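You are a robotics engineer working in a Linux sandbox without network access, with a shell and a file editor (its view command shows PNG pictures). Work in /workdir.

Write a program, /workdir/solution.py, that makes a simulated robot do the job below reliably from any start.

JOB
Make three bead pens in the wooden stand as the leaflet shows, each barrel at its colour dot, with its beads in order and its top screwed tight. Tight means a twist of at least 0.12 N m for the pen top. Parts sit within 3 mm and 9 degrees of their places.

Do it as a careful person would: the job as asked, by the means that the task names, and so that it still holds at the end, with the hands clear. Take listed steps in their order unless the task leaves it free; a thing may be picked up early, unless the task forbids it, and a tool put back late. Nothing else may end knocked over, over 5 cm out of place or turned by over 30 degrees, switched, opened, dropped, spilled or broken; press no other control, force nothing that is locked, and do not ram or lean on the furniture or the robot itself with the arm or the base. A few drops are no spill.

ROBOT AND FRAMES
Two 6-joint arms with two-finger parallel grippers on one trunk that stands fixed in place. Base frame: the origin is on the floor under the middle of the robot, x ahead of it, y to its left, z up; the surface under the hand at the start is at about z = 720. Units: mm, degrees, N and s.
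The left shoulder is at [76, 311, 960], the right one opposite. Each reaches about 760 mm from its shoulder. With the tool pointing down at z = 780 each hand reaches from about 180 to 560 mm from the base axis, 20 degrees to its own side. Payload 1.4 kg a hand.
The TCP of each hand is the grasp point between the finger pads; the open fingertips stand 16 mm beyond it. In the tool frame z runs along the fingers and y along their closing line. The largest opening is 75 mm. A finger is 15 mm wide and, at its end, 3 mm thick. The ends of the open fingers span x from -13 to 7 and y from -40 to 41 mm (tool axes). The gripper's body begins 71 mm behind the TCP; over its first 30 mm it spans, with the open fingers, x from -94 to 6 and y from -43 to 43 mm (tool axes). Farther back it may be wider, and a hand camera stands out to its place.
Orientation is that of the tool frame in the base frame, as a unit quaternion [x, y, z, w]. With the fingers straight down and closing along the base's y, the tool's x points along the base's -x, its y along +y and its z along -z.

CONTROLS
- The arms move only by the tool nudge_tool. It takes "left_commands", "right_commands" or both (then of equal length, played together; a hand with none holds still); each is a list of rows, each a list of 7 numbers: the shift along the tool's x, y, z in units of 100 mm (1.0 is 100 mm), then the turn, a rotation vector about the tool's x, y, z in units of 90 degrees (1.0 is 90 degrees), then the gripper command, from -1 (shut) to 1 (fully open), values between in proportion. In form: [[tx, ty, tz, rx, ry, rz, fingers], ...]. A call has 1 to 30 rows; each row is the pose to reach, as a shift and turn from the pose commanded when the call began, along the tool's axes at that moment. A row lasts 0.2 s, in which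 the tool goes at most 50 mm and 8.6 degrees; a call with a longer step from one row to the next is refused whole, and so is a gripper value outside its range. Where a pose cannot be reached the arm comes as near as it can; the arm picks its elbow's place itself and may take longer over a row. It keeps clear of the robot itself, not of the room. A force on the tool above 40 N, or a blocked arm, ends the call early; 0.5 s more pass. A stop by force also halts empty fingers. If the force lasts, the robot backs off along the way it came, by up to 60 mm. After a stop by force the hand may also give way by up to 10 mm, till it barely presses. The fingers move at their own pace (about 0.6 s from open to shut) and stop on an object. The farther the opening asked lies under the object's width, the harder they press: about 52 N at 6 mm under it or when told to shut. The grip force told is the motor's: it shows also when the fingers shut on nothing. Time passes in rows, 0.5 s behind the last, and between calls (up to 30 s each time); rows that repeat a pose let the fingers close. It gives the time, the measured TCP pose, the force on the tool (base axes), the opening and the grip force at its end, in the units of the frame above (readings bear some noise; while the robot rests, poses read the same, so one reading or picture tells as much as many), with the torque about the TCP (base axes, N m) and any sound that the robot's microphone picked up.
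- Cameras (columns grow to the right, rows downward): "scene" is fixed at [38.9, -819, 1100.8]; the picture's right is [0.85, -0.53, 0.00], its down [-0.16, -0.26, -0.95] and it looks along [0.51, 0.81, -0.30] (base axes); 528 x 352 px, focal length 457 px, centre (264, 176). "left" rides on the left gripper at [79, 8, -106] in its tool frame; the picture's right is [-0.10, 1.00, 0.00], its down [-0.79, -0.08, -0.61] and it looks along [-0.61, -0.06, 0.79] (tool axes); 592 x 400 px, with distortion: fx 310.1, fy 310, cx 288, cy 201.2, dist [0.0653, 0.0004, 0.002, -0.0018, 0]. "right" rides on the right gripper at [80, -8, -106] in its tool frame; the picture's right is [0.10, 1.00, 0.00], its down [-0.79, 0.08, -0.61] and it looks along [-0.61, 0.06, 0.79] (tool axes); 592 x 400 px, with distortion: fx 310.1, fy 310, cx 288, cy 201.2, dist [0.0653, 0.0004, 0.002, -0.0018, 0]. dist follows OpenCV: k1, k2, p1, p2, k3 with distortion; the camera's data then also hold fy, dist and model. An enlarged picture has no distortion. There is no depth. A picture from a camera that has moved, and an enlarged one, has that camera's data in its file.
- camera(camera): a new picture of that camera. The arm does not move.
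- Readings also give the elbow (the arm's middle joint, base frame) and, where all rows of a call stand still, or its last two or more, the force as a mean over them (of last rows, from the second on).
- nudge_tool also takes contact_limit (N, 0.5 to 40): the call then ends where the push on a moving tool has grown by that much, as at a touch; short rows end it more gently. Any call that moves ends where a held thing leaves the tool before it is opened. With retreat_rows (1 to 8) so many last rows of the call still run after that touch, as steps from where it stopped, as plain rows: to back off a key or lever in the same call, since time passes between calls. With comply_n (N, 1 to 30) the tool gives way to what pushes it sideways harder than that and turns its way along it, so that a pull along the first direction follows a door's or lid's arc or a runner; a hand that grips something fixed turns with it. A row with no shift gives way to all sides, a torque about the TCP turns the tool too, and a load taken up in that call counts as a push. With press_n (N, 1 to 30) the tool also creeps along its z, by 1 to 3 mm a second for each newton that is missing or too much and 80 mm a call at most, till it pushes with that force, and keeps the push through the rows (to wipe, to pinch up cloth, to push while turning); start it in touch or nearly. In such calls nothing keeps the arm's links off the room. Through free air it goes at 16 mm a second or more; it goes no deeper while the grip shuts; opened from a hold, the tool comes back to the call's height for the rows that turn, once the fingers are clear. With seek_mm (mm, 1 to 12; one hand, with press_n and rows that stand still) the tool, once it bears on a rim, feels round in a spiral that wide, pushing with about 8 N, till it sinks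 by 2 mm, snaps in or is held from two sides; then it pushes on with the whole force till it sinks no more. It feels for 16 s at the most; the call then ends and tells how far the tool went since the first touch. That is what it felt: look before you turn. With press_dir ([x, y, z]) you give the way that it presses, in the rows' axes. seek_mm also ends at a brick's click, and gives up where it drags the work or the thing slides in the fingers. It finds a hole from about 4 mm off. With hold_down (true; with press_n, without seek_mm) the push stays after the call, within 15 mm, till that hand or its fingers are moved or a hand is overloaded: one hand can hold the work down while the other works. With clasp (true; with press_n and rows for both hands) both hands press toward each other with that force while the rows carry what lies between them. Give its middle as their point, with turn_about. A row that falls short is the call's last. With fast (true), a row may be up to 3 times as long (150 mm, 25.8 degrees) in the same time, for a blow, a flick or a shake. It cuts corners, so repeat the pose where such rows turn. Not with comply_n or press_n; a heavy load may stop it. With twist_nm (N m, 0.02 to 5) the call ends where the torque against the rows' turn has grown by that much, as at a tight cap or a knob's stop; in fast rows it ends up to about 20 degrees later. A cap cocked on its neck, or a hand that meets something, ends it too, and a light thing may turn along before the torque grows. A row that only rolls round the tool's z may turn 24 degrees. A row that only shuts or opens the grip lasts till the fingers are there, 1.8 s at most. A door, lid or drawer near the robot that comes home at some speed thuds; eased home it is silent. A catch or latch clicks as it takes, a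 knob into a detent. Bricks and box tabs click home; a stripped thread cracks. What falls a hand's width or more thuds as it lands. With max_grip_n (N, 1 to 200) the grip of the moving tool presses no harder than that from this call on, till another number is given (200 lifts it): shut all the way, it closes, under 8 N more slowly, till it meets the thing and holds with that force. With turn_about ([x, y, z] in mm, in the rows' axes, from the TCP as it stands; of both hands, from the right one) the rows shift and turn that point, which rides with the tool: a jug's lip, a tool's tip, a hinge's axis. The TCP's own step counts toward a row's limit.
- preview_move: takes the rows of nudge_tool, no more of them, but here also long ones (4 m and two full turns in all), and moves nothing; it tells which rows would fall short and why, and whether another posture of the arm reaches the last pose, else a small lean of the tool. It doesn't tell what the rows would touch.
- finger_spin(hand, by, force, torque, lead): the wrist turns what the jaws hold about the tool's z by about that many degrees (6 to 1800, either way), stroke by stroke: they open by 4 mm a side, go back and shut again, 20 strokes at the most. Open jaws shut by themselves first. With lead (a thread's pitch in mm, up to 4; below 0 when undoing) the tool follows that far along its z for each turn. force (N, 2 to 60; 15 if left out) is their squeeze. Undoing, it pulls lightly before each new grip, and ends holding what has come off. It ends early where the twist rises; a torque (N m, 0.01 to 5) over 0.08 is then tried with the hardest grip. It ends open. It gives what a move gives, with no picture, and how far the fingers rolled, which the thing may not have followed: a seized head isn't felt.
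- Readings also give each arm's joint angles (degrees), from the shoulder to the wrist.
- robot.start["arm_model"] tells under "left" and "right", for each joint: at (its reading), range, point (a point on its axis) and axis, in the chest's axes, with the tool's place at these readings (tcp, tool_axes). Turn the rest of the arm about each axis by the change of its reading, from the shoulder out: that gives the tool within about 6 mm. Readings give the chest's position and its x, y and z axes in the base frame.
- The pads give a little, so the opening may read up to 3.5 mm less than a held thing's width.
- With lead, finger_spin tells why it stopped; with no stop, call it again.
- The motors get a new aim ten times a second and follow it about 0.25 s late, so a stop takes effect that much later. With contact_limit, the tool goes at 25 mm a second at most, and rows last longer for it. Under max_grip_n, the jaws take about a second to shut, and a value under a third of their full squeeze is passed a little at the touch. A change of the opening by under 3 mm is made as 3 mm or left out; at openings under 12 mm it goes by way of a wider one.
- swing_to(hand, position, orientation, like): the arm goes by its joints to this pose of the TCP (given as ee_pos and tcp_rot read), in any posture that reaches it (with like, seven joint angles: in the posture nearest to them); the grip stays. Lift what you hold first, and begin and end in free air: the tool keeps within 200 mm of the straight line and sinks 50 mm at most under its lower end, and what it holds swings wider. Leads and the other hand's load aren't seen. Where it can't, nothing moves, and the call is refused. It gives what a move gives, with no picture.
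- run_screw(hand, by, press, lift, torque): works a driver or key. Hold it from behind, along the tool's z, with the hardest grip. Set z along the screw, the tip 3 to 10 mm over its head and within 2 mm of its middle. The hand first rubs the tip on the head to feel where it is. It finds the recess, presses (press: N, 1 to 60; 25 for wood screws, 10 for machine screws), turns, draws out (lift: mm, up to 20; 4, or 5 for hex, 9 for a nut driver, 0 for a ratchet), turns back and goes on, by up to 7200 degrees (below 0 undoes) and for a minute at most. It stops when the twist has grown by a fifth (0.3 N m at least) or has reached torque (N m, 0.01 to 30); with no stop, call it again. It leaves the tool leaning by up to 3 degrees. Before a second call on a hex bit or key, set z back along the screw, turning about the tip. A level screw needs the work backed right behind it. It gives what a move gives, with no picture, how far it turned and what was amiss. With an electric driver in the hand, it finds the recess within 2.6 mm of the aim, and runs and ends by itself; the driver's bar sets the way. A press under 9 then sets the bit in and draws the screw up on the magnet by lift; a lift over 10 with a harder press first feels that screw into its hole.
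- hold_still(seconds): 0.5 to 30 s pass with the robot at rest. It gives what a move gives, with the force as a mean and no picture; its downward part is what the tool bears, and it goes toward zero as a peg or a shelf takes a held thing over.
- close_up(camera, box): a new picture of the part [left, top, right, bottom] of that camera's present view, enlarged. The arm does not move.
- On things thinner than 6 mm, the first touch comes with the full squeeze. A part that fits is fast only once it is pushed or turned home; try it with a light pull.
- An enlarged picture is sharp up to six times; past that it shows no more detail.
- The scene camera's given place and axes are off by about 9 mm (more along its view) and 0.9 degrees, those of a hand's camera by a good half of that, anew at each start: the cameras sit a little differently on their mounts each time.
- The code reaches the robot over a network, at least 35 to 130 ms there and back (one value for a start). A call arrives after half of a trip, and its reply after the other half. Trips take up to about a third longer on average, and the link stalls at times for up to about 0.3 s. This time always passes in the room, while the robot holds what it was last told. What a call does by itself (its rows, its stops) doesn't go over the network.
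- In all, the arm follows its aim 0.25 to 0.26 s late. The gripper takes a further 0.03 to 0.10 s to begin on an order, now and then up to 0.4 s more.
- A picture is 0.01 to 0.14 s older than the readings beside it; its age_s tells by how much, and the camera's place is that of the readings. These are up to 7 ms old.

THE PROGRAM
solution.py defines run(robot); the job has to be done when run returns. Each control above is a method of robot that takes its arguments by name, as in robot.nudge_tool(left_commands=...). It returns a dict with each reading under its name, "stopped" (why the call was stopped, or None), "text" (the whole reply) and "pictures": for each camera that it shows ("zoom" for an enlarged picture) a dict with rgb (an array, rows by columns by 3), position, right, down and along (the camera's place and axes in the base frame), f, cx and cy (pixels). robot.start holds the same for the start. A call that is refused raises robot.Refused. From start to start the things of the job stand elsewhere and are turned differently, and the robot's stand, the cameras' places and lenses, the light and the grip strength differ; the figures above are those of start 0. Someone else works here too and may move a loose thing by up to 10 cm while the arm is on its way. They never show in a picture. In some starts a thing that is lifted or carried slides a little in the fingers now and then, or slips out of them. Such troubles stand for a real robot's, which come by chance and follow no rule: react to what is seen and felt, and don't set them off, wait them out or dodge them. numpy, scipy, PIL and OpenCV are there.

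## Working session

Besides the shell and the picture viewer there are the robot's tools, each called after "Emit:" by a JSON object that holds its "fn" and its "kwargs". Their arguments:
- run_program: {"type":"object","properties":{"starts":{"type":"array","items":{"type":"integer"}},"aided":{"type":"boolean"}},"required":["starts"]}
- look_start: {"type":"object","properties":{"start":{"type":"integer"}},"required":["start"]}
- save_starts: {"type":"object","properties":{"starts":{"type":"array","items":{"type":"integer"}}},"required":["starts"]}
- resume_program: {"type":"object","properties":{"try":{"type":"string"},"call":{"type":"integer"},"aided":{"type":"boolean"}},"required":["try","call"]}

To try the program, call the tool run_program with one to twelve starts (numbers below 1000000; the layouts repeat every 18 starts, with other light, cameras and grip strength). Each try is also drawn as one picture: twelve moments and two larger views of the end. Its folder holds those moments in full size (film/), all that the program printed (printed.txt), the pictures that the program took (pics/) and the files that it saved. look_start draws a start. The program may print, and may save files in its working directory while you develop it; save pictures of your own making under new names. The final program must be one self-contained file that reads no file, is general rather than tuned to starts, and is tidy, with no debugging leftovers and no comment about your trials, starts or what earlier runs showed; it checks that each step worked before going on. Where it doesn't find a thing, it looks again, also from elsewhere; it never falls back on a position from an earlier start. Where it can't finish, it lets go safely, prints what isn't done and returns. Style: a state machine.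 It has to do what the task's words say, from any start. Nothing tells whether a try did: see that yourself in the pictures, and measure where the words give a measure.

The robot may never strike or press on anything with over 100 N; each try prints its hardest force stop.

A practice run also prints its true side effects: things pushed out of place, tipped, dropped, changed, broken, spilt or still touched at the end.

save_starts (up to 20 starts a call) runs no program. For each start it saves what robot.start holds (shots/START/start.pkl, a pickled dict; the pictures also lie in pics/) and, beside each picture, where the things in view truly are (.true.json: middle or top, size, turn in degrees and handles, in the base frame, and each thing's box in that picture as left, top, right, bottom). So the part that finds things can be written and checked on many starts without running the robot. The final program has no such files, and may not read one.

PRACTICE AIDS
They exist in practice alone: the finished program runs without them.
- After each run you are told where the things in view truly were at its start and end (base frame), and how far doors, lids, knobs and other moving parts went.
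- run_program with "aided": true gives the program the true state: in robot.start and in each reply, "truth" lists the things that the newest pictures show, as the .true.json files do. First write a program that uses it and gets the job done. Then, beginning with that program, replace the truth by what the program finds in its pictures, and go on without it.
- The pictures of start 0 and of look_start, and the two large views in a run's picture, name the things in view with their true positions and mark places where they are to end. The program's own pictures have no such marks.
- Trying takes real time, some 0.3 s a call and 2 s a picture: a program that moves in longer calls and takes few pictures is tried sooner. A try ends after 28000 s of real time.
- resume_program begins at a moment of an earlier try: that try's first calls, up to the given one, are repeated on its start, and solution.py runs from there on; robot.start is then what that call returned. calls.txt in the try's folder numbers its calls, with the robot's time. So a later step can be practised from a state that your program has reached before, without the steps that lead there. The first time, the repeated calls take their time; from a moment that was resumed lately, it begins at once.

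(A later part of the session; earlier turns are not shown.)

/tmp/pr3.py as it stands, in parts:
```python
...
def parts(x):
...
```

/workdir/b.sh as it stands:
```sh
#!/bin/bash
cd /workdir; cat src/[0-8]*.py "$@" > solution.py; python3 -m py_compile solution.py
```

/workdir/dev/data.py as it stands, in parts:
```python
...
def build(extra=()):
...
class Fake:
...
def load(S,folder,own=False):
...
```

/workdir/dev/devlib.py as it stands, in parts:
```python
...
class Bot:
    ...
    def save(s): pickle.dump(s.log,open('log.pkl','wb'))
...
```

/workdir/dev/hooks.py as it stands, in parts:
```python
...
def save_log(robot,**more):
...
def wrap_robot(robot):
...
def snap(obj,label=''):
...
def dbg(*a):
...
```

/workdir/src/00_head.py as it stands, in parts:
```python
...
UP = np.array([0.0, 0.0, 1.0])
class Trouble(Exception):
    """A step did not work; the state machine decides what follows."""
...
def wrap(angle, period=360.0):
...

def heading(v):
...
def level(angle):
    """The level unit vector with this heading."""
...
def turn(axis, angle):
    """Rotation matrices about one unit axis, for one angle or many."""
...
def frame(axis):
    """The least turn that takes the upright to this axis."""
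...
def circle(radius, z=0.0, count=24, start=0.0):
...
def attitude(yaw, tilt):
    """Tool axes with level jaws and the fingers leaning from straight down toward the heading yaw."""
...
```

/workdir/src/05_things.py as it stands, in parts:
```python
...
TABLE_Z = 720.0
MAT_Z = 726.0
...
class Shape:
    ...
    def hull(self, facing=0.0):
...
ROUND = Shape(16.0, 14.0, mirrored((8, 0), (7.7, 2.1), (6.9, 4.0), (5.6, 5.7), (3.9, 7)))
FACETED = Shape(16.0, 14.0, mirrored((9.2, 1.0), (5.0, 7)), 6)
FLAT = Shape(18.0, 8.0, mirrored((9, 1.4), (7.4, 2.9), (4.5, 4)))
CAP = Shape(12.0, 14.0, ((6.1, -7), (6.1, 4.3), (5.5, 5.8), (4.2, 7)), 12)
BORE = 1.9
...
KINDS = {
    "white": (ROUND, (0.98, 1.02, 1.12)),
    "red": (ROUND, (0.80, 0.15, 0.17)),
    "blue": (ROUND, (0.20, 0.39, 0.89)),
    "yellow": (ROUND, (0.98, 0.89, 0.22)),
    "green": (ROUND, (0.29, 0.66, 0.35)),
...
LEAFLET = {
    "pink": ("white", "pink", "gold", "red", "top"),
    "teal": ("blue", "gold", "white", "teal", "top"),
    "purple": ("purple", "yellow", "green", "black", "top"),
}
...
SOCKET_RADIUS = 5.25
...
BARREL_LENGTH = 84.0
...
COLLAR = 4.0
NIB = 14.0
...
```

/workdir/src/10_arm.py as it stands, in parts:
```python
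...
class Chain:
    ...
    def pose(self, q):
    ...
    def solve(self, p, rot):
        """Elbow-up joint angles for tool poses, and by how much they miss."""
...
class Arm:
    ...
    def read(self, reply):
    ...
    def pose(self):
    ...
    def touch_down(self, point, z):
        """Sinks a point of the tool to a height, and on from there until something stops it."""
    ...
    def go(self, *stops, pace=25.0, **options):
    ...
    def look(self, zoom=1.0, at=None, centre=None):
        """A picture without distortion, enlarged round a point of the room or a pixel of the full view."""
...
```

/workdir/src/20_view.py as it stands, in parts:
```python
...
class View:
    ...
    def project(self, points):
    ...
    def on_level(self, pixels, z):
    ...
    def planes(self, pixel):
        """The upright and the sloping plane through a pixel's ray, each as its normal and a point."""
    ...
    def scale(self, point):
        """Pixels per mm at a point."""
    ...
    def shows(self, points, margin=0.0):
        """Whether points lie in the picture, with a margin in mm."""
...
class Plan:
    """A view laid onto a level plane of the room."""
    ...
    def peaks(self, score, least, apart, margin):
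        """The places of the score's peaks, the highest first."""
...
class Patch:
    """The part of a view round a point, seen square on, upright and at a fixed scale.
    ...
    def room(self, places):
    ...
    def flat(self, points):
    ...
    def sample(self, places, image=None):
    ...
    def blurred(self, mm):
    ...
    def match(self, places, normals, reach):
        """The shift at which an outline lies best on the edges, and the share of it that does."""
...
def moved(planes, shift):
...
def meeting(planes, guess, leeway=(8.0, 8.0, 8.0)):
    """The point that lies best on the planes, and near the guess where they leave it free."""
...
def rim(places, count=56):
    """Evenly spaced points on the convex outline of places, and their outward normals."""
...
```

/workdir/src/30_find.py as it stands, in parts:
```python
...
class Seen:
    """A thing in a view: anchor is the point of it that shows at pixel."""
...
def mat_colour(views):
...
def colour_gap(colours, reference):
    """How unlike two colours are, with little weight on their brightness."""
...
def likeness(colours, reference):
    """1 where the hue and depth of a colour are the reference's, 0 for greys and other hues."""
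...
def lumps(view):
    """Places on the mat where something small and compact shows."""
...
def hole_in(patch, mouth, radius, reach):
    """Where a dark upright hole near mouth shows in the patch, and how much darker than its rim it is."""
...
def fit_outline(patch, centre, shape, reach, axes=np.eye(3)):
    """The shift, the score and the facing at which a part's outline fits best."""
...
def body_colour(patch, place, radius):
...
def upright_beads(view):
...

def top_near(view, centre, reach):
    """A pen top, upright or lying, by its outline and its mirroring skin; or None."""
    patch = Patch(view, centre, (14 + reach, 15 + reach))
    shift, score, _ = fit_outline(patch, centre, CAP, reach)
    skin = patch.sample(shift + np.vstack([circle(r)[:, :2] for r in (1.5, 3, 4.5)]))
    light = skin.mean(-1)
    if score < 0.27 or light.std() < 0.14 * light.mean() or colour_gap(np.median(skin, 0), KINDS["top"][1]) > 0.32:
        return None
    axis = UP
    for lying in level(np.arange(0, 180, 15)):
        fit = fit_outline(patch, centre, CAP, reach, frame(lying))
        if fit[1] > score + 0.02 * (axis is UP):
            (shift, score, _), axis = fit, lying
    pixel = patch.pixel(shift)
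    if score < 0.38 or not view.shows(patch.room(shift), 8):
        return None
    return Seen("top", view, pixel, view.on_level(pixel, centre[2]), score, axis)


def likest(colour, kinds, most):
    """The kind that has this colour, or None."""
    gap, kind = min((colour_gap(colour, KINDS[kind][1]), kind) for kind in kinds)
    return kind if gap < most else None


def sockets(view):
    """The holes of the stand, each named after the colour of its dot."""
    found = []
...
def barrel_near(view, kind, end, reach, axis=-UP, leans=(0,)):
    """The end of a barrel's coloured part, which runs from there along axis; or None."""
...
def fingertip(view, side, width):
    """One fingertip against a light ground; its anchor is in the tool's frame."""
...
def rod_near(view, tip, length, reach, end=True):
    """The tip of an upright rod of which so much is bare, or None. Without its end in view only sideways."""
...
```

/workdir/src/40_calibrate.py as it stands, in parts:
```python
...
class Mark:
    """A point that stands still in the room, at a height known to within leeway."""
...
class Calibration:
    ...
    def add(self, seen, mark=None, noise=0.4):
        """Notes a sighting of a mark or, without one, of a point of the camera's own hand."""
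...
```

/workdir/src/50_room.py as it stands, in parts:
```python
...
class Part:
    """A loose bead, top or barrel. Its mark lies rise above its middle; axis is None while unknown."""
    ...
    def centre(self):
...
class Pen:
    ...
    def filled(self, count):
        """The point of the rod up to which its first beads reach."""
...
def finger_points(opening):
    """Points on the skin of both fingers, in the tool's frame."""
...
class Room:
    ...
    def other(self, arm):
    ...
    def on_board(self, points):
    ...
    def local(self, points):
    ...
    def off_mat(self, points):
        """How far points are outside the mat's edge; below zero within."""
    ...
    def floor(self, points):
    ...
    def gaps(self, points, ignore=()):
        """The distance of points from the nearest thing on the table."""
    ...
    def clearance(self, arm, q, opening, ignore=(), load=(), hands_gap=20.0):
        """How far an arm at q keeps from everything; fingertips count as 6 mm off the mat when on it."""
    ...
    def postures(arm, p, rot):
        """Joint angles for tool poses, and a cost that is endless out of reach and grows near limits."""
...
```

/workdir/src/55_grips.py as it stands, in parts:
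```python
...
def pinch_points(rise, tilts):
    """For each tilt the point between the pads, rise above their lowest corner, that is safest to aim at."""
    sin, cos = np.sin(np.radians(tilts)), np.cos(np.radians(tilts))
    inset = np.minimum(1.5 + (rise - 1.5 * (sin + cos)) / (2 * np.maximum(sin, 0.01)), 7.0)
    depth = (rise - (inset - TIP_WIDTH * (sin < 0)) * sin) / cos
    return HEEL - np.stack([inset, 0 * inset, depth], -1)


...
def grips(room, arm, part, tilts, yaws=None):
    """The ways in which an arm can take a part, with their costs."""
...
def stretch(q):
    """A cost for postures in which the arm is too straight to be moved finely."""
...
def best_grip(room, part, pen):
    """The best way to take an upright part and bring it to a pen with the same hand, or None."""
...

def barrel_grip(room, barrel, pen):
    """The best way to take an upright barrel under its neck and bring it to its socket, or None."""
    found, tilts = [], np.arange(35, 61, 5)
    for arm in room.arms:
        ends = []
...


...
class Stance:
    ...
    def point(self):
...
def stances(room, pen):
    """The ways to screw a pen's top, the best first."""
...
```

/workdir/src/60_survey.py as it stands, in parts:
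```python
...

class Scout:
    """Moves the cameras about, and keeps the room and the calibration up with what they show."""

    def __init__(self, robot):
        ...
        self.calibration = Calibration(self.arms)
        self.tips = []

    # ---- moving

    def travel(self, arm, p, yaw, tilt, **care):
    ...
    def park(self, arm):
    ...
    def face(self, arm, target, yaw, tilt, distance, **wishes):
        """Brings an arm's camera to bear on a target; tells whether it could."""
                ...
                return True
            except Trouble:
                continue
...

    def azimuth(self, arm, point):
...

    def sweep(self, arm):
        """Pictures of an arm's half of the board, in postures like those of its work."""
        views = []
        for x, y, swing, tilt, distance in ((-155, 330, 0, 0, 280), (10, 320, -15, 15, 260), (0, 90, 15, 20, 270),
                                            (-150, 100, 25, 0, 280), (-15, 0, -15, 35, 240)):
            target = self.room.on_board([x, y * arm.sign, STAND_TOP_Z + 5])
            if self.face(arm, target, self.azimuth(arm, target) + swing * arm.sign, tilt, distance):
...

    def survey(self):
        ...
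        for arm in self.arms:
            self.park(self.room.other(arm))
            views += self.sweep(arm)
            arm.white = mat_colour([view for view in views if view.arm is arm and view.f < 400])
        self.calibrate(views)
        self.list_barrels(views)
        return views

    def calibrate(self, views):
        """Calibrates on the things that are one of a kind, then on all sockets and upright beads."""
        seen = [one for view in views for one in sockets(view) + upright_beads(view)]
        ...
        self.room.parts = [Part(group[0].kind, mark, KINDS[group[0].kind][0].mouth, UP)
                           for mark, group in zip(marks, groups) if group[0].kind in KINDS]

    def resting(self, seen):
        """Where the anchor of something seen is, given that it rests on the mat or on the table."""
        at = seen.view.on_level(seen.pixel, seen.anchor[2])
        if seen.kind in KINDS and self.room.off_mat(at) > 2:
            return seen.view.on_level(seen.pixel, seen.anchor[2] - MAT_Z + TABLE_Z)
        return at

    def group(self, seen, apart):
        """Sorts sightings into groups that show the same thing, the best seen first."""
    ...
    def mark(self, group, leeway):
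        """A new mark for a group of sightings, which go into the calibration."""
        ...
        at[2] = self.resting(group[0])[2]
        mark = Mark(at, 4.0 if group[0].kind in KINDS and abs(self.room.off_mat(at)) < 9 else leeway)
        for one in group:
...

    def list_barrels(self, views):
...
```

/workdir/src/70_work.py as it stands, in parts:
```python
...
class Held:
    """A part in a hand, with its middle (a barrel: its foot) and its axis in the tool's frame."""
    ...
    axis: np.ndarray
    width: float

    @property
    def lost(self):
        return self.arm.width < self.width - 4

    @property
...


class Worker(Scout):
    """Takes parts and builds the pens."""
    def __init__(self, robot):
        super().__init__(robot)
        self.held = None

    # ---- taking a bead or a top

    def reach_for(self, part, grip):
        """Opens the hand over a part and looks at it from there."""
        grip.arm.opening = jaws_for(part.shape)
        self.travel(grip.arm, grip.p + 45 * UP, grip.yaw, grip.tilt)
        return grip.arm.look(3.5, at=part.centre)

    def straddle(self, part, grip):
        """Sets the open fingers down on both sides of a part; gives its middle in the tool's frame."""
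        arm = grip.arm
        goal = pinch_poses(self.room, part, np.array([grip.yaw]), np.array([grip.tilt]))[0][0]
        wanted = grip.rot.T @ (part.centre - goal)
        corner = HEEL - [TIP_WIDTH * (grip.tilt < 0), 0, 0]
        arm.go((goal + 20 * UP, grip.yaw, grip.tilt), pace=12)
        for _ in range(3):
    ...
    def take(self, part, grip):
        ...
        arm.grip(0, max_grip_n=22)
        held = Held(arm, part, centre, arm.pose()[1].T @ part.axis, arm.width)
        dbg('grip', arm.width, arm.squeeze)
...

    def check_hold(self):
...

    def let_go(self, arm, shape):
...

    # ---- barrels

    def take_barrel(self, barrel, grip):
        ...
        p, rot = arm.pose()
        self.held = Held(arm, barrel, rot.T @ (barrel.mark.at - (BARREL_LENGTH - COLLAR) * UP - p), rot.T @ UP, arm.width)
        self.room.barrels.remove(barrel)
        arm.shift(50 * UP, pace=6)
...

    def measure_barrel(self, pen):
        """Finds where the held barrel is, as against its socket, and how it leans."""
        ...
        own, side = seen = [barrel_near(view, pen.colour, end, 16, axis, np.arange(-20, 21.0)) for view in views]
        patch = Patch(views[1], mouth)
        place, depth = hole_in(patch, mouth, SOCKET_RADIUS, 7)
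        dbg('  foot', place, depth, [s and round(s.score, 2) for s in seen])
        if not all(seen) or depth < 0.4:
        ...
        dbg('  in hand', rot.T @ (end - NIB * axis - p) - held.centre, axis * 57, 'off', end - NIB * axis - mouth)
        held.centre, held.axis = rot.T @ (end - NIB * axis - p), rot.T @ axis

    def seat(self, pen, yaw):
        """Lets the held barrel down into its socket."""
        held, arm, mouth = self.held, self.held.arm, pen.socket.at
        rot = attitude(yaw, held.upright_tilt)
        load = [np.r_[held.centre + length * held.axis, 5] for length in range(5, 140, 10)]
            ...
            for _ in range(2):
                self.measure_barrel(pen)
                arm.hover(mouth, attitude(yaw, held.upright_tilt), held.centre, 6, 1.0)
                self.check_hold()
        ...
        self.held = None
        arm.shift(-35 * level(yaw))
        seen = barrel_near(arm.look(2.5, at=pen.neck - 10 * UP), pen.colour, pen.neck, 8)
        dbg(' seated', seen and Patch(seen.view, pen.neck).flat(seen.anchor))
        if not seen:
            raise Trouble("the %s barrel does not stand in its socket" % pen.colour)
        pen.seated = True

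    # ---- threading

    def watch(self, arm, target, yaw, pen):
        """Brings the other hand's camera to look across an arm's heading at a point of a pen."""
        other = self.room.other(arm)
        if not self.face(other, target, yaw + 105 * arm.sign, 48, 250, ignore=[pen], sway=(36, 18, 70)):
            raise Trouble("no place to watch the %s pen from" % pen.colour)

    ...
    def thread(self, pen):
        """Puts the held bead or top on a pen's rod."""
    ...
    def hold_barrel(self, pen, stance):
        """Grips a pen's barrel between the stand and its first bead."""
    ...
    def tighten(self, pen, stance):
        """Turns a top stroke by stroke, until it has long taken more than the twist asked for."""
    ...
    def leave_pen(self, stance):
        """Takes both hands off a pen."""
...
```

```bash
cd /workdir; python3 - <<'E'
s=open('src/30_find.py').read()
a=s.index('def top_near('); b=s.index('def likest(')
s=s[:a]+'''def top_near(view, centre, reach):
    """A pen top, upright or lying, by its outline and its mirroring skin; or None."""
    patch = Patch(view, centre, (14 + reach, 15 + reach))
    shift, score, _ = fit_outline(patch, centre, CAP, reach)
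    skin = patch.sample(shift + np.vstack([circle(r)[:, :2] for r in (1.5, 3, 4.5)]))
    light = skin.mean(-1)
    if score < 0.25 or light.std() < 0.14 * light.mean() or colour_gap(np.median(skin, 0), KINDS["top"][1]) > 0.35:
        return None
    for lying in level(np.arange(0, 180, 15)):
        shift, score = max((shift, score), fit_outline(patch, centre, CAP, reach, frame(lying))[:2], key=lambda fit: fit[1])
    pixel = patch.pixel(shift)
    if score < 0.35 or not view.shows(patch.room(shift), 8):
        return None
    return Seen("top", view, pixel, view.on_level(pixel, centre[2]), score)


def ball_near(view, centre, reach):
    """A bead that lies any way up, by its round outline and its colour; or None."""
    patch = Patch(view, centre, (14 + reach, 14 + reach))
    shift, score = patch.match(*rim(circle(7.8)[:, :2]), reach)
    kind = likest(body_colour(patch, shift, 6.5), [kind for kind in KINDS if kind != "top"], 0.42)
    if not kind or score < 0.3 or not view.shows(patch.room(shift), 8):
        return None
    return Seen(kind, view, patch.pixel(shift), view.on_level(patch.pixel(shift), centre[2]), score)


'''+s[b:]
open('src/30_find.py','w').write(s)
E
cat > dev/ld.py <<'E'
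import sys,time; sys.path.insert(0,'/workdir/dev')
from data import *
S=build(); S.dbg=lambda *a:None
np.set_printoptions(precision=1,suppress=True,linewidth=200)
def surveyed(run):
    L,arms,views=load(S,'/workdir/runs/'+run)
    s=S.Worker(Fake(L['start'])); s.arms[:]=[arms['left'],arms['right']]
    tips=[v for v in views if v.tag=='measure_fingers']
    vs=[v for v in views if v.tag in('sweep','find_stand')]
    for a in s.arms: a.white=S.mat_colour([v for v in vs if v.arm is a and v.f<400])
    for v in tips:
        pair=[S.fingertip(v,k,v.width) for k in(-1,1)]
        if all(pair): s.tips+=pair
    T={}
    for c in L['calls'][:52]:
        for t in c.get('truth') or []: T[t['name'],tuple(np.round(np.array(t['centre'])/6))]=t
    T=list(T.values()); stand=np.mean([t['centre'] for t in T if 'barrel' in t['name']],0)-[80,-270,0]; stand[2]=0
    s.room.origin=stand
    s.calibrate(vs); s.list_barrels(vs)
    return s,vs,T,stand
if __name__=='__main__':
  for run in sys.argv[1:]:
    s,vs,T,stand=surveyed(run); room=s.room
    t0=time.time(); seen=[]; n=0
    for v in vs:
        for p in S.lumps(v):
            if room.gaps(p[None])[0]<3: continue
            n+=1; seen+=[x for x in (S.top_near(v,p,5),S.ball_near(v,p,5)) if x]
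    print(run,n,len(seen),'%.1fs'%(time.time()-t0),sorted(p.kind[:2] for p in room.parts))
    for p in room.parts:
        at=room.local(p.centre); t=min(T,key=lambda t:np.linalg.norm(t['centre']-stand-at))
        k=sum(x[3] is p.mark for x in s.calibration.sightings)
        if np.linalg.norm(t['centre']-stand-at)>3 or 'bead' not in t['name'] or k<3: print('   part',p.kind,k,at,t['name'],t['centre']-stand,t['tilt'])
    print('   truth',[(t['name'][:5],(t['centre']-stand).tolist(),t['tilt']) for t in T if 'top' in t['name'] or t['tilt']>10])
    for g in s.group(seen,7.0)[:9]:
        at=meet=S.meeting([pl for x in g for pl in x.view.planes(x.pixel)],s.resting(g[0]),(8,8,3))
        at=room.local(at); t=min(T,key=lambda t:np.linalg.norm(t['centre']-stand-at))
        print('    ',g[0].kind,len(g),len({tuple(x.view.q) for x in g}),'%.2f %.2f'%(g[0].score,sum(x.score for x in g)),at,t['name'] if np.linalg.norm(t['centre']-stand-at)<8 else '-')
E
python3 dev/ld.py 032_start21 032_start24 & python3 dev/ld.py 033_start20 033_start27 033_start33 > /tmp/o2; wait; cat /tmp/o2
```

```text
032_start21 693 246 9.8s ['bl', 'go', 'go', 'gr', 'pi', 'pu', 're', 'te', 'wh', 'wh', 'wh', 'ye']
   part green 3 [-170.9 -360.9  728. ] round bead [-169. -358.  727.] 0
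   part gold 2 [-88.2 336.  730. ] flat bead [-89. 336. 730.] 0
   part white 1 [  14.  -254.9  733. ] pen barrel [  80. -270.  796.] 0
   truth [('round', [-194.0, -176.0, 727.0], 104), ('pen t', [-90.0, 89.0, 733.0], 0)]
     top 10 6 0.66 5.35 [ -72.7 -121.7  732. ] -
     top 9 7 0.65 5.10 [-90.7  89.5 732.7] pen top
     white 10 5 0.50 3.98 [ -73.2 -120.3  732. ] -
     top 9 6 0.46 3.71 [  15.3 -179.1  733.9] -
     top 6 4 0.61 3.29 [-152.3    8.4  733.7] -
     white 8 6 0.46 2.97 [  13.4 -219.1  733.6] -
     top 7 5 0.46 2.87 [  15.4 -218.7  733.3] -
     white 7 5 0.41 2.41 [  14.1 -182.6  732.9] -
     white 5 4 0.46 2.00 [-91.2  89.2 732. ] pen top
032_start24 635 220 8.6s ['bl', 'bl', 'go', 'go', 'pi', 'pu', 're', 'te', 'wh', 'wh', 'ye']
   part red 2 [ 57.4 215.2 732.9] round bead [ 58. 216. 733.] 0
   part pink 2 [-146.9 -276.1  733. ] faceted bead [-148. -276.  733.] 0
   truth [('pen t', [-90.0, 70.0, 733.0], 0), ('pen t', [-94.0, 42.0, 733.0], 0), ('round', [-177.0, -336.0, 727.0], 76)]
     top 14 9 0.67 7.56 [-77.2 -45.1 732.3] -
     red 10 6 0.68 5.20 [ 54.8 213.7 732.6] round bead
     white 13 9 0.45 5.04 [-77.8 -44.8 731.2] -
     top 10 7 0.58 4.81 [-90.3  70.2 731.8] pen top
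     top 9 7 0.55 4.52 [-93.9  42.1 732.6] pen top
     white 10 7 0.43 3.80 [-91.1  69.5 730.8] pen top
     white 9 7 0.45 3.55 [-94.6  41.7 731.9] pen top
     yellow 5 3 0.44 2.15 [  1.2 279.9 732.2] round bead
     white 6 4 0.36 2.05 [  12.6 -191.6  732.4] -
033_start20 666 224 9.4s ['bl', 'bl', 'go', 'go', 'gr', 'pu', 're', 'te', 'wh', 'wh', 'ye']
   part blue 2 [-124.9 -166.1  733. ] round bead [-126. -165.  733.] 0
   part green 2 [-132.  -340.7  733. ] round bead [-135. -339.  733.] 0
   part gold 2 [-107.3  365.1  730. ] flat bead [-108.  363.  730.] 0
   part red 1 [ 63.6 180.9 733. ] round bead [ 64. 180. 733.] 0
   truth [('facet', [-175.0, -232.0, 728.0], 129), ('pen t', [-167.0, 128.0, 726.0], 90), ('pen t', [-114.0, 27.0, 733.0], 0)]
     top 10 7 0.65 5.43 [-115.1   27.3  733.2] pen top
     top 10 6 0.59 4.72 [-166.5  126.9  724.1] pen top
     white 10 7 0.44 3.84 [-115.4   26.5  731.4] pen top
     top 7 5 0.66 3.78 [-141.6  -15.2  734. ] -
     white 8 6 0.42 2.91 [  17.  -216.9  729.5] -
     white 7 5 0.46 2.79 [-142.2  -15.7  733.5] -
     pink 5 2 0.53 2.46 [-174.6 -234.1  727.9] faceted bead
     white 6 5 0.39 2.13 [  13.9 -191.   734.3] -
     white 5 4 0.44 1.99 [-167.2  129.7  727.9] pen top
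033_start27 713 189 9.3s ['bl', 'bl', 'go', 'go', 'gr', 'pi', 'pu', 're', 'te', 'wh', 'wh', 'ye']
   part blue 6 [-158.  -164.   736.3] round bead [-159. -165.  733.] 0
   part yellow 4 [ 45.7 263.  732.8] round bead [ 49. 262. 733.] 0
   part green 3 [ -74.8 -363.   733. ] round bead [ -77. -365.  733.] 0
   truth [('pen t', [-169.0, 47.0, 726.0], 86)]
     top 9 5 0.69 4.60 [-167.5   47.3  730.6] pen top
     top 7 5 0.64 4.13 [-88.6 -23.7 735. ] -
     white 9 5 0.49 3.59 [-167.7   47.   730. ] pen top
     top 7 5 0.55 3.32 [-166.9  -35.1  730.7] -
     white 7 5 0.52 3.11 [-89.1 -23.7 734.1] -
     pink 5 3 0.50 2.05 [-168.1  -35.1  731.6] -
     top 5 5 0.43 1.97 [  14.7 -190.6  731.2] -
     white 5 4 0.39 1.70 [  15.1 -191.9  731.2] -
     top 4 3 0.46 1.68 [  15.  -217.5  732.1] -
033_start33 761 186 8.6s ['bl', 'bl', 'go', 'go', 'gr', 'pi', 'pu', 're', 'te', 'wh', 'wh', 'ye']
   part red 2 [ 53.4 156.4 733. ] round bead [ 54. 156. 733.] 0
   part yellow 2 [ -0.1 274.1 733. ] round bead [  0. 274. 733.] 0
   part white 2 [ 57.5 288.8 733. ] round bead [ 58. 289. 733.] 0
   part gold 1 [-108.   335.9  730. ] flat bead [-109.  335.  730.] 0
   truth [('pen t', [-144.0, 36.0, 733.0], 0), ('pen t', [-96.0, 5.0, 733.0], 0)]
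     top 7 4 0.59 3.70 [-144.    36.7  733.2] pen top
     top 7 5 0.58 3.46 [-96.1   5.3 732.8] pen top
     top 5 3 0.70 3.10 [-172.  -120.1  727.4] -
     red 5 5 0.64 2.45 [ 52.7 155.8 728. ] round bead
     white 6 5 0.44 2.38 [-96.2   6.1 731.1] pen top
     yellow 4 4 0.60 1.99 [ -0.3 274.9 729.7] round bead
     gold 5 4 0.43 1.94 [-171.7 -120.9  724.3] -
     white 5 3 0.41 1.89 [-145.8   35.5  734.2] pen top
     red 4 3 0.54 1.87 [   8.4 -331.1  720. ] -
```

```bash
cd /workdir; cat > dev/ld2.py <<'E'
import sys; sys.path.insert(0,'/workdir/dev')
from ld import *
from PIL import Image
tiles=[]
for run,loc in (('032_start21',[-194,-176,727]),('032_start24',[-177,-336,727]),('033_start20',[-175,-232,728])):
    s,vs,T,stand=surveyed(run); room=s.room; at=room.on_board(loc); row=[]
    for v in vs:
        if v.shows(at,4):
            L=S.lumps(v); d=np.linalg.norm(L-v.on_level(v.project(at),733),axis=1)
            b=S.ball_near(v,L[d.argmin()],5) if len(L) else None
            P=S.Patch(v,at); sc=P.match(*S.rim(S.circle(7.8)[:,:2]),5)
            print(run,v.arm.side,'%.1f px/mm'%v.scale(at),'lump %.1f'%d.min(),b and (b.kind,round(float(b.score),2)),sc,S.body_colour(P,sc[0],6.5)*100)
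            row.append(np.uint8(np.clip(P.image*200,0,255)))
    tiles.append(row)
W=Image.new('RGB',(161*9,161*3))
for r,row in enumerate(tiles):
    for c,im in enumerate(row[:9]): W.paste(Image.fromarray(im),(161*c,161*r))
W.save('/tmp/m.png')
E
python3 dev/ld2.py
```

```text
032_start21 left 0.8 px/mm lump 9.9 None (array([-1.3, -4. ]), np.float32(0.1776236)) [22.  22.6 26.1]
032_start21 left 0.9 px/mm lump 12.6 ('black', 0.42) (array([-0.6,  1.9]), np.float32(0.7296208)) [13.7 23.1 58.7]
032_start21 left 2.2 px/mm lump 14.2 ('black', 0.34) (array([-0.6,  2.2]), np.float32(0.770843)) [15.5 26.8 66.5]
032_start24 left 0.8 px/mm lump 13.1 ('black', 0.45) (array([0.5, 2.1]), np.float32(0.82893103)) [37.6 51.5 37.5]
032_start24 right 1.1 px/mm lump 3.5 ('green', 0.8) (array([-0. ,  0.6]), np.float32(0.8019246)) [39.4 80.3 46. ]
032_start24 right 2.6 px/mm lump 4.2 ('green', 0.86) (array([0.2, 0.6]), np.float32(0.8521766)) [40.5 83.8 47.8]
033_start20 left 0.8 px/mm lump 6.2 ('pink', 0.43) (array([3.7, 3.4]), np.float32(0.47222573)) [96.  53.8 79.2]
033_start20 left 0.8 px/mm lump 12.0 ('pink', 0.48) (array([1.3, 2.5]), np.float32(0.6647813)) [77.5 35.9 52.4]
033_start20 right 1.2 px/mm lump 4.9 ('pink', 0.5) (array([ 2.7, -0.7]), np.float32(0.5114096)) [115.6  86.2 123.9]
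033_start20 right 2.9 px/mm lump 4.3 ('pink', 0.47) (array([ 2. , -1.8]), np.float32(0.47055337)) [103.3  78.4 112.1]
```

View /tmp/m.png

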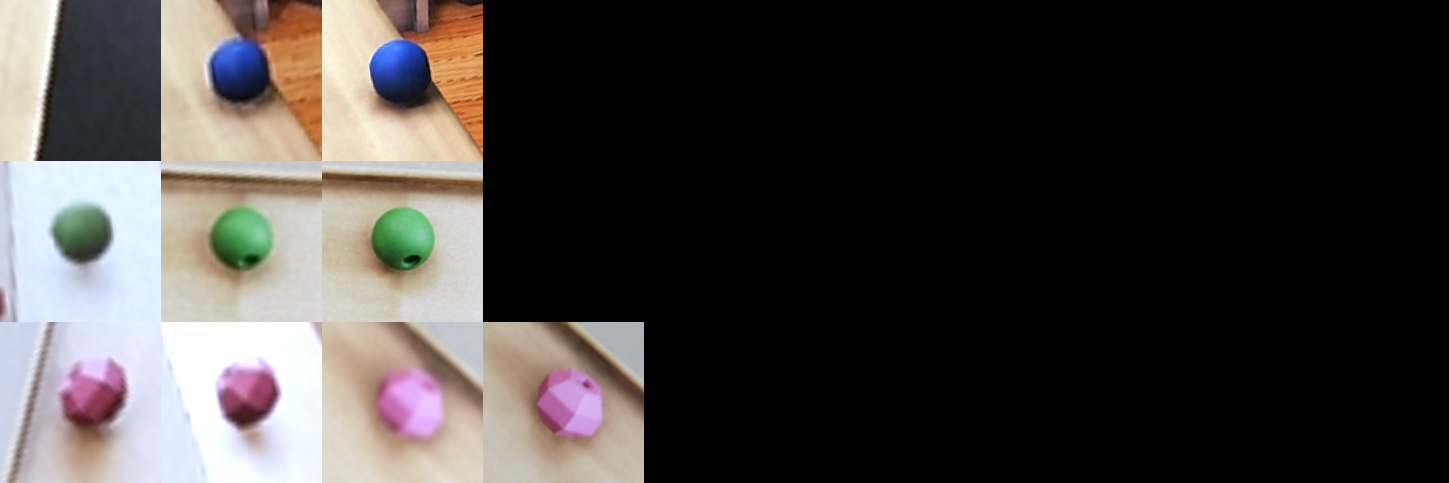

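```bash
cd /workdir; python3 - <<'E'
s=open('src/30_find.py').read()
a=s.index('def top_near('); b=s.index('def likest(')
s=s[:a]+'''def part_near(view, kind, centre, reach):
    """A part of this kind that lies any way up, by its outline and its colour; or None."""
    shape, reference = KINDS[kind]
    patch = Patch(view, centre, (14 + reach, 15 + reach))
    if shape in (ROUND, FACETED):
        shift, score = patch.match(*rim(circle(7.8)[:, :2]), reach)
    else:
        shift, score, _ = fit_outline(patch, centre, shape, reach)
    if score < 0.25 or colour_gap(body_colour(patch, shift, 0.4 * shape.width), reference) > 0.4:
        return None
    if shape is CAP:
        light = patch.sample(shift + np.vstack([circle(r)[:, :2] for r in (1.5, 3, 4.5)])).mean(-1)
        if light.std() < 0.12 * light.mean():
            return None
        fits = [fit_outline(patch, centre, CAP, reach, frame(lying))[:2] for lying in level(np.arange(0, 180, 15))]
        shift, score = max(fits + [(shift, score)], key=lambda fit: fit[1])
    if score < 0.33 or not view.shows(patch.room(shift), 8):
        return None
    return Seen(kind, view, patch.pixel(shift), view.on_level(patch.pixel(shift), centre[2]), score)


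def likely_places(view, kind):
    """Where a view shows a blob of a kind's colour or, for the grey kinds, any lump."""
    reference = KINDS[kind][1]
    if np.ptp(reference) < 0.2:
        return lumps(view)
    plan = Plan(view, MAT_Z + 7, 1.0)
    like = likeness(plan.image, reference)
    return plan.peaks(cv2.GaussianBlur(like, (0, 0), 3) - cv2.GaussianBlur(like, (0, 0), 12), 0.25, 8, 6)


def resting_axis(sightings, shape):
    """The axis of a part that was seen from several sides, toward its upper or closed end."""
    slopes = (90,) if shape in (CAP, FLAT) else (35, 46, 57, 68, 79, 90)
    axes = [UP, -UP] + [turn(UP, yaw) @ turn((0, 1, 0), slope) @ UP for slope in slopes for yaw in range(0, 360, 10)]
    scores = np.zeros(len(axes))
    for seen in sightings:
        patch = Patch(seen.view, seen.anchor, detail=6.0)
        light = patch.blurred(0.25).max(-1) + 0.06
        for k, axis in enumerate(axes):
            turned, shift = frame(axis), np.zeros(2)
            if shape is not FACETED:
                shift, score, _ = fit_outline(patch, seen.anchor, shape, 1.2, turned)
                scores[k] += 3 * score
            for end in (-1,) if shape is CAP else (-1, 1):
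                rings = (seen.anchor + circle(size * BORE, end * shape.mouth) @ turned.T for size in (0.5, 1.6))
                inner, outer = (patch.sample(patch.flat(ring) + shift, light) for ring in rings)
                hole = np.clip(np.log(np.quantile(outer, 0.2) / np.median(inner)), 0, 0.8) - 0.2
                scores[k] += hole * np.clip(-3 * end * axis @ patch.along - 0.5, 0, 1)
    dbg('  axes', [(np.round(axes[k], 2).tolist(), round(scores[k], 2)) for k in np.argsort(-scores)[:3]], scores[:2])
    best = axes[scores.argmax()]
    return best if shape is CAP or best[2] > -0.5 else UP


'''+s[b:]
open('src/30_find.py','w').write(s)

s=open('src/60_survey.py').read()
s=s.replace('''class Scout:
''','''# Where the cameras look: a point of the board's left half, the hand's swing and tilt, and the distance.
STATIONS = ((-155, 330, 0, 0, 280), (10, 320, -15, 15, 260), (0, 90, 15, 20, 270), (-150, 100, 25, 0, 280),
            (-15, 0, -15, 35, 240))
FAR_STATIONS = ((110, 40, -40, 15, 260), (140, 230, 0, 20, 280), (80, 450, 0, 15, 280), (-110, 520, 10, 0, 280),
                (-170, 230, -30, 0, 230), (-90, 20, -40, 0, 230))


class Scout:
''')
s=s.replace('''        self.tips = []

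''','''        self.tips = []
        self.views, self.visited = [], []

''',1)
s=s.replace('''    def sweep(self, arm):
        """Pictures of an arm's half of the board, in postures like those of its work."""
        views = []
        for x, y, swing, tilt, distance in ((-155, 330, 0, 0, 280), (10, 320, -15, 15, 260), (0, 90, 15, 20, 270),
                                            (-150, 100, 25, 0, 280), (-15, 0, -15, 35, 240)):
''','''    def sweep(self, arm, stations):
        """Pictures of an arm's half of the board, in postures like those of its work."""
        views = []
        self.park(self.room.other(arm))
        for x, y, swing, tilt, distance in stations:
''')
s=s.replace('''            self.park(self.room.other(arm))
            views += self.sweep(arm)
''','''            views += self.sweep(arm, STATIONS)
''')
s=s.replace('''        self.list_barrels(views)
        return views
''','''        self.list_barrels(views)
        self.views, self.visited = views, [part.centre for part in self.room.parts]
        for kind in KINDS:
            self.follow_leads(kind, sum(layers.count(kind) for layers in LEAFLET.values()))
''')
s=s.replace('''                           for mark, group in zip(marks, groups) if group[0].kind in KINDS]
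''','''                           for mark, group in zip(marks, groups) if group[0].kind in KINDS and len(group) > 1]
''')
s=s.replace("if seen.kind in KINDS and self.room.off_mat(at) > 2:\n            return seen.view.on_level(seen.pixel, seen.anchor[2] - MAT_Z + TABLE_Z)","if seen.kind in KINDS and self.room.off_mat(at) > 3:\n            return seen.view.on_level(seen.pixel, seen.anchor[2] - MAT_Z + TABLE_Z)")
s=s.replace("abs(self.room.off_mat(at)) < 9 else leeway","abs(self.room.off_mat(at) - 3) < 4 else leeway")
s+='''
    # ---- finding beads and tops

    def listed(self, kind):
        return [part for part in self.room.parts if part.kind == kind]

    def nearer_arm(self, point):
        return self.arms[int(point[1] < 0)]

    def follow_leads(self, kind, wanted):
        """Studies the likeliest new places that the latest views show, until enough parts of a kind are listed."""
        if len(self.listed(kind)) >= wanted:
            return True
        seen, rest = [], KINDS[kind][0].height / 2
        for view in self.views:
            view.place()
            places = view.on_level(view.project(likely_places(view, kind)), MAT_Z + rest)
            seen += filter(None, (part_near(view, kind, at, 6) for at in places[self.room.gaps(places) > 0]))
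        places = [np.median([self.resting(one) for one in group], 0) for group in self.group(seen, 7.0)]
        fresh = (at for at in places if all(np.linalg.norm(at - old) > 10 for old in self.visited))
        for at in itertools.islice(fresh, wanted + 3):
            self.study(kind, at)
            if len(self.listed(kind)) >= wanted:
                return True
        return False

    def study(self, kind, at):
        """Looks closely at a place and lists the part that lies there, with the way it lies."""
        arm, shape, sightings = self.nearer_arm(at), KINDS[kind][0], []
        self.visited.append(at)
        self.park(self.room.other(arm))
        for swing in (0, 55, -55):
            if not self.face(arm, at, self.azimuth(arm, at) + swing, 5, 200, sway=(30, 25, 60)):
                continue
            view = arm.look(4, at=at)
            for bead in upright_beads(view):
                if bead.score > 0.4 and np.linalg.norm(self.resting(bead) - at) < 14:
                    dbg('study upright', kind, bead.kind, bead.score)
                    return self.enter([bead], KINDS[bead.kind][0].mouth, UP)
            seen = part_near(view, kind, view.on_level(view.project(at), MAT_Z + shape.height / 2), 9)
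            dbg('study', kind, at, seen and seen.score)
            if seen:
                sightings.append(seen)
                at = self.resting(seen)
            elif swing and not sightings:
                break
        if len(sightings) > 1:
            centre = meeting([plane for seen in sightings for plane in seen.view.planes(seen.pixel)], at)
            dbg('  height', centre[2] - self.room.floor(centre), centre)
            if centre[2] - self.room.floor(centre) > shape.height / 2 - 4.5:
                self.enter(sightings, 0.0, resting_axis(sightings, shape))

    def enter(self, sightings, rise, axis):
        """Lists a part in place of any other that was thought to be there."""
        part = Part(sightings[0].kind, self.mark(sightings, 0.7), rise, axis)
        self.calibration.solve(2)
        self.room.parts = [old for old in self.room.parts if np.linalg.norm(old.centre - part.centre) > 9] + [part]

    def surroundings(self, at):
        """Wide pictures of the table round a point."""
        arm, views = self.nearer_arm(at), []
        self.park(self.room.other(arm))
        for swing in (-25, 25):
            if self.face(arm, at, self.azimuth(arm, at) + swing, 0, 300):
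                views.append(arm.look())
        return views

    def find(self, kind, last_seen):
        """Looks ever farther afield until a part of this kind is listed."""
        searches = [lambda: self.views, lambda: self.surroundings(last_seen * [1, 1, 0] + MAT_Z * UP)]
        searches += [lambda arm=arm, stations=stations: self.sweep(arm, stations)
                     for stations in (STATIONS, FAR_STATIONS) for arm in self.arms]
        for search in searches:
            views = search()
            if views is not self.views:
                self.views, self.visited = views, [part.centre for part in self.room.parts]
            if self.follow_leads(kind, 1):
                return
        raise Trouble("no %s part is to be found" % kind)

    def confirm(self, part, view):
        """Checks in a close view that a part still lies as listed, and refines its place."""
        beads = [bead for bead in upright_beads(view) if bead.kind == part.kind] if part.rise else []
        seen = min(beads, key=lambda bead: np.linalg.norm(bead.anchor - part.mark.at), default=None)
        if seen is None or np.linalg.norm(self.resting(seen) - part.mark.at) > 10:
            seen = part_near(view, part.kind, part.centre, 6)
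            dbg('confirm by outline', part.kind, seen and seen.score)
            if seen is None:
                self.room.parts.remove(part)
                raise Trouble("the %s part is not where it was" % part.kind)
            seen.pixel = view.project(seen.anchor + part.rise * UP)
        at = view.on_level(seen.pixel, part.mark.at[2])
        dbg('confirm', part.kind, seen.score, at - part.mark.at)
        if np.linalg.norm(at - part.mark.at) > 4:
            part.mark = Mark(at, part.mark.leeway)
        self.calibration.add(seen, part.mark, 0.2)
        self.calibration.solve(2)
        view.place()
'''
open('src/60_survey.py','w').write(s)

s=open('src/55_grips.py').read()
s=s.replace("(2 * np.maximum(sin, 0.01)), 7.0)","(2 * np.maximum(sin, 0.01)), 6.0)")
s=s.replace('''def barrel_grip(''','''def moving_grip(room, part):
    """The best way to take a part that is to be put down elsewhere and, if it can be, stood up; or None."""
    found, tilts = [], np.arange(-35, 61, 5)
    if part.axis[2] < -0.9:
        ways = [(None, 80.0)]
    elif part.upright:
        ways = [(None, 0.0)]
    else:
        ends = [part.axis] if part.shape is CAP else [part.axis, -part.axis]
        ways = [([heading(sense * end)], sense * np.degrees(np.arccos(end[2]))) for end in ends for sense in (1, -1)]
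    for arm, (yaws, slope) in itertools.product(room.arms, ways):
        for grip in grips(room, arm, part, tilts, yaws):
            grip.last_tilt = np.clip(grip.tilt + slope, -20, 50)
            short = abs(grip.tilt + slope - grip.last_tilt)
            if short > 18:
                grip.last_tilt, grip.cost = grip.tilt, grip.cost + 40
            else:
                grip.cost += (short / 8) ** 2
            grip.cost += ((grip.tilt - 15) / 30) ** 2 + ((grip.last_tilt - 15) / 25) ** 2
            found.append(grip)
    return min(found, key=lambda grip: grip.cost, default=None)


def free_spot(room, held, tilt, near):
    """A place on the mat and a heading for putting a held part down at this tilt, so that it can be used."""
    arm = held.arm
    spots = room.on_board([(x, y, MAT_Z) for x in range(-135, 96, 23) for y in range(-390, 391, 30)])
    spots = spots[room.gaps(spots + 7 * UP) > 24]
    swings = np.arange(-90, 91, 15)
    yaws = heading(spots - arm.chain.base)[:, None] + swings
    rot = attitude(yaws, tilt)
    p = spots[:, None] + 8 * UP - rot @ held.centre
    q, cost = room.postures(arm, np.array([p, p + 45 * UP]), rot)
    cost = cost.sum(0) + stretch(q[0]) + np.linalg.norm(spots - near, axis=1)[:, None] / 50 + (swings / 60) ** 2
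    axis = attitude(0, tilt) @ held.axis
    if abs(axis[2]) < 0.9:
        cost += (wrap(swings + heading(axis)) / 30) ** 2
    for k in np.argsort(cost, axis=None)[:min(np.isfinite(cost).sum(), 300)]:
        row, column = np.unravel_index(k, cost.shape)
        if room.clearance(arm, q[0, row, column], 30, hands_gap=-np.inf) > 4.5:
            return spots[row], yaws[row, column]
    raise Trouble("no place to put the %s part down" % held.part.kind)


def barrel_grip(''')
open('src/55_grips.py','w').write(s)

s=open('src/70_work.py').read()
s=s.replace('''    # ---- barrels
''','''    def set_down(self, tilt, near):
        """Puts the held bead or top on a free spot of the mat; gives where its middle should be."""
        held, arm, shape = self.held, self.held.arm, self.held.part.shape
        spot, yaw = free_spot(self.room, held, tilt, near)
        rot = attitude(yaw, tilt)
        skin = np.vstack([held.centre + shape.hull() @ frame(held.axis).T, finger_points(arm.width)])
        lowest = held.centre + rot.T @ UP * ((skin - held.centre) @ rot[2]).min()
        dbg('set down', spot, yaw, tilt, rot @ held.axis, lowest - held.centre)
        self.travel(arm, spot + 40 * UP - rot @ lowest, yaw, tilt, load=[np.r_[held.centre, 9]])
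        self.check_hold()
        arm.go((spot + 12 * UP - rot @ lowest, yaw, tilt), pace=8)
        arm.touch_down(lowest, spot[2])
        centre = arm.locate(held.centre) * [1, 1, 0] + (spot[2] + shape.height / 2) * UP
        dbg('  down', arm.locate(lowest) - spot, arm.force, arm.width)
        self.held = None
        self.let_go(arm, shape)
        return centre

    # ---- barrels
''')
s=s.replace('''        place, depth = hole_in(patch, mouth, SOCKET_RADIUS, 7)
''','''        place, depth = hole_in(patch, mouth, SOCKET_RADIUS, 12)
''').replace("patch = Patch(views[1], mouth)","patch = Patch(views[1], mouth, (26, 26))")
s=s.replace('''        held.centre, held.axis = rot.T @ (end - NIB * axis - p), rot.T @ axis
''','''        held.centre, held.axis = rot.T @ (end - NIB * axis - p), rot.T @ axis
        return Seen("socket", views[1], patch.pixel(place), mouth, depth)
''')
s=s.replace('''                self.measure_barrel(pen)
''','''                socket = self.measure_barrel(pen)
''')
s=s.replace('''        arm.shift(-35 * level(yaw))
        seen = barrel_near(arm.look(2.5, at=pen.neck - 10 * UP), pen.colour, pen.neck, 8)
        dbg(' seated', seen and Patch(seen.view, pen.neck).flat(seen.anchor))
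        if not seen:
            raise Trouble("the %s barrel does not stand in its socket" % pen.colour)
        pen.seated = True
''','''        pen.seated = True
        arm.shift(-35 * level(yaw))
        self.calibration.add(socket, pen.socket, 0.4)
        self.calibration.solve(2)
''')
s=s.replace('''        self.held = None
        pen.layers += 1
        arm.shift(30 * UP - 15 * level(yaw))
''','''        self.held = None
        arm.shift(30 * UP - 15 * level(yaw))

    def shows_next(self, pen, view):
        """Whether a view shows the part that a pen was to get next in its place."""
        if not pen.seated:
            return barrel_near(view, pen.colour, pen.neck, 8) is not None
        kind = LEAFLET[pen.colour][pen.layers]
        shape = KINDS[kind][0]
        centre = pen.crown if shape is CAP else pen.filled(pen.layers) + shape.height / 2 * UP
        patch = Patch(view, centre, (22, 22), 5.0)
        shift, score, _ = fit_outline(patch, centre, shape, 6)
        gap = colour_gap(body_colour(patch, shift, 0.4 * shape.width), KINDS[kind][1])
        rod = rod_near(view, centre + (shape.height / 2 - 3) * UP, shape.height - 4, 6, end=False)
        dbg('check', kind, score, shift, 'gap', gap, 'rod', rod and rod.score)
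        return score > 0.28 and gap < 0.7
''')
s=s.replace('''        self.held = None
        pen.seated = True
''','''        self.held = None
''')
open('src/70_work.py','w').write(s)
E
cat > src/80_job.py <<'E'

# ---------------------------------------------------------------- the job, as a state machine

MOST_SETBACKS = 7


class Job(Worker):
    """Each state is a method that returns the next state; any trouble leads to the state recover."""

    def __init__(self, robot):
        super().__init__(robot)
        self.faults = (Trouble, robot.Refused)
        self.pen = self.kind = self.part = self.stance = None
        self.last_seen = None
        self.setbacks = 0
        self.given_up = []

    def run(self):
        state = self.look_round
        while state:
            try:
                dbg('STATE', state.__name__, self.pen and self.pen.colour, self.kind, max(arm.reply['time_s'] for arm in self.arms))
                HOOK(self, state)
                state = state()
            except self.faults as trouble:
                print("Trouble:", trouble)
                dbg('TROUBLE', trouble)
                self.setbacks += 1
                state = self.recover if self.setbacks < MOST_SETBACKS + 3 else self.finish

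    def look_round(self):
        self.survey()
        return self.choose

    def choose(self):
        """Goes by the leaflet: the barrels, the beads layer by layer, the tops, and then the screwing."""
        pens = [pen for pen in self.room.pens if not pen.tight and pen not in self.given_up]
        if not pens:
            return self.finish
        self.pen = min(pens, key=lambda pen: pen.seated + pen.layers)
        self.kind = ("barrel", *LEAFLET[self.pen.colour], None)[self.pen.seated + self.pen.layers]
        self.setbacks, self.last_seen = 0, self.pen.socket.at
        return self.locate

    def locate(self):
        if self.kind is None:
            return self.screw
        if self.kind == "barrel":
            return self.fetch_barrel
        if not self.listed(self.kind):
            self.find(self.kind, self.last_seen)
        return self.fetch

    def fetch_barrel(self):
        self.part = next((barrel for barrel in self.room.barrels if barrel.kind == self.pen.colour), None)
        grip = self.part and barrel_grip(self.room, self.part, self.pen)
        if not grip:
            raise Trouble("the %s barrel cannot be taken" % self.pen.colour)
        self.park(self.room.other(grip.arm))
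        self.take_barrel(self.part, grip)
        return self.place

    def fetch(self):
        """Takes the handiest part of the kind that is due; one that lies badly is first moved."""
        def plan(part):
            grip = part.upright and best_grip(self.room, part, self.pen)
            if grip and grip.cost < 25:
                return grip.cost, self.place, part, grip
            grip = moving_grip(self.room, part)
            return 25 + (grip.cost if grip else np.inf), self.move, part, grip

        _, state, self.part, grip = min(map(plan, self.listed(self.kind)), key=lambda choice: choice[0])
        self.last_seen = self.part.centre
        for _ in range(2):
            if grip is None:
                raise Trouble("the %s part is out of reach" % self.kind)
            dbg('grip', self.kind, state.__name__, grip.arm.side, self.part.centre, grip.yaw, grip.tilt, grip.last_tilt, grip.cost)
            self.park(self.room.other(grip.arm))
            view = self.reach_for(self.part, grip)
            self.confirm(self.part, view)
            if self.part.shape is not FACETED or not self.part.upright:
                break
            facing = fit_outline(Patch(view, self.part.centre), self.part.centre, FACETED, 2.0)[2]
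            if abs(wrap(grip.yaw - facing - 30, 60)) < 13:
                break
            self.part.facing = facing
            _, state, _, grip = plan(self.part)
        else:
            self.reach_for(self.part, grip)
        self.take(self.part, grip)
        return state

    def move(self):
        self.last_seen = self.set_down(self.held.last_tilt, self.pen.socket.at + self.room.axes @ [-85, 0, 0])
        self.study(self.kind, self.last_seen)
        self.setbacks += 1
        return self.locate if self.setbacks < MOST_SETBACKS else self.recover

    def place(self):
        self.last_seen = self.pen.socket.at
        if self.kind == "barrel":
            self.seat(self.pen)
        else:
            self.thread(self.pen)
        return self.check

    def check(self):
        """Looks whether the part has come to its place, with either hand's camera and then from elsewhere."""
        pen = self.pen
        middle = pen.filled(pen.layers) if pen.seated else pen.neck
        for arm, swing in [(self.watcher, None)] + [(arm, -40) for arm in self.arms]:
            if swing is not None:
                self.park(self.room.other(arm))
                if not self.face(arm, middle, self.azimuth(arm, middle) + swing * arm.sign, 45, 220, ignore=[pen]):
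                    continue
            if self.shows_next(pen, arm.look(3.5, at=middle)):
                pen.layers += pen.seated
                pen.seated = True
                return self.choose
        raise Trouble("the %s part is not on the %s pen" % (self.kind, pen.colour))

    def screw(self):
        choices = stances(self.room, self.pen)
        if not choices:
            raise Trouble("the hands cannot both reach the %s pen" % self.pen.colour)
        self.stance = choices[min(self.setbacks // 2, len(choices) - 1)]
        dbg('stance', self.stance.holder.side, self.stance.yaw, self.stance.tilt, self.stance.first, self.stance.last)
        self.park(self.stance.turner)
        self.hold_barrel(self.pen, self.stance)
        self.tighten(self.pen, self.stance)
        self.leave_pen(self.stance)
        self.stance = None
        return self.choose

    def recover(self):
        """Frees the hands, and tries the step again or gives its pen up."""
        if self.stance:
            stance, self.stance = self.stance, None
            self.leave_pen(stance)
        if self.held:
            self.held.arm.shift(25 * UP, pace=5)
            if self.held.lost:
                self.last_seen, self.held = self.held.arm.pose()[0], None
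            elif self.kind == "barrel":
                return self.place
            else:
                return self.move
        if self.pen is None:
            return self.look_round
        if self.setbacks >= MOST_SETBACKS:
            self.given_up.append(self.pen)
            return self.choose
        return self.locate

    def finish(self):
        for arm in self.arms:
            try:
                self.park(arm)
            except self.faults:
                print("The %s hand could not be taken home." % arm.side)
        done = [pen.colour for pen in self.room.pens if pen.tight]
        for colour in LEAFLET:
            if colour not in done:
                print("Not done: the %s pen." % colour)


def run(robot):
    Job(robot).run()
E
python3 - <<'E'
s=open('/workdir/src/70_work.py').read()
s=s.replace('''    width: float

    @property
    def lost''','''    width: float
    last_tilt: float
    last_yaw: float

    @property
    def lost''')
s=s.replace("held = Held(arm, part, centre, arm.pose()[1].T @ part.axis, arm.width)","held = Held(arm, part, centre, arm.pose()[1].T @ part.axis, arm.width, grip.last_tilt, grip.last_yaw)")
s=s.replace('''        self.held = Held(arm, barrel, rot.T @ (barrel.mark.at - (BARREL_LENGTH - COLLAR) * UP - p), rot.T @ UP, arm.width)
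''','''        foot = barrel.mark.at - (BARREL_LENGTH - COLLAR) * UP
        self.held = Held(arm, barrel, rot.T @ (foot - p), rot.T @ UP, arm.width, grip.last_tilt, grip.last_yaw)
''')
s=s.replace('''    def seat(self, pen, yaw):
        """Lets the held barrel down into its socket."""
        held, arm, mouth = self.held, self.held.arm, pen.socket.at
''','''    def seat(self, pen):
        """Lets the held barrel down into its socket."""
        held, arm, mouth, yaw = self.held, self.held.arm, pen.socket.at, self.held.last_yaw
''')
s=s.replace('''        self.held = None

    # ---- taking''','''        self.held = self.watcher = None

    # ---- taking''')
s=s.replace('''        other = self.room.other(arm)
        if not self.face(other, target,''','''        self.watcher = self.room.other(arm)
        if not self.face(self.watcher, target,''')
open('/workdir/src/70_work.py','w').write(s)
E
cat >> dev/hooks.py <<'E'
def HOOK(job,state): pass
E
cat > dev/r1.py <<'E'
def run(robot):
    robot=wrap_robot(robot); s=Job(robot)
    try:
        s.survey(); snap(s); dbg('surveyed',s.room.origin,[(p.kind,p.axis) for p in s.room.parts if not p.upright],sorted(p.kind[:3] for p in s.room.parts))
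        for part in [p for p in s.room.parts if not p.upright]:
            s.kind=part.kind; s.pen=s.room.pens[1]
            for k in range(3):
                g=moving_grip(s.room,part); dbg('move',part.kind,part.centre,g and (g.arm.side,g.yaw,g.tilt,g.last_tilt,g.cost))
                s.park(s.room.other(g.arm)); s.confirm(part,s.reach_for(part,g)); s.take(part,g); n=len(s.room.parts); s.move()
                if len(s.room.parts)==n: break
                part=s.room.parts[-1]; dbg('now',part.centre,part.axis)
                if part.upright: break
    except Trouble as e: print(e)
    finally:
        save_log(robot)
E
./b.sh dev/hooks.py dev/r1.py
```

```text
(no output)
```

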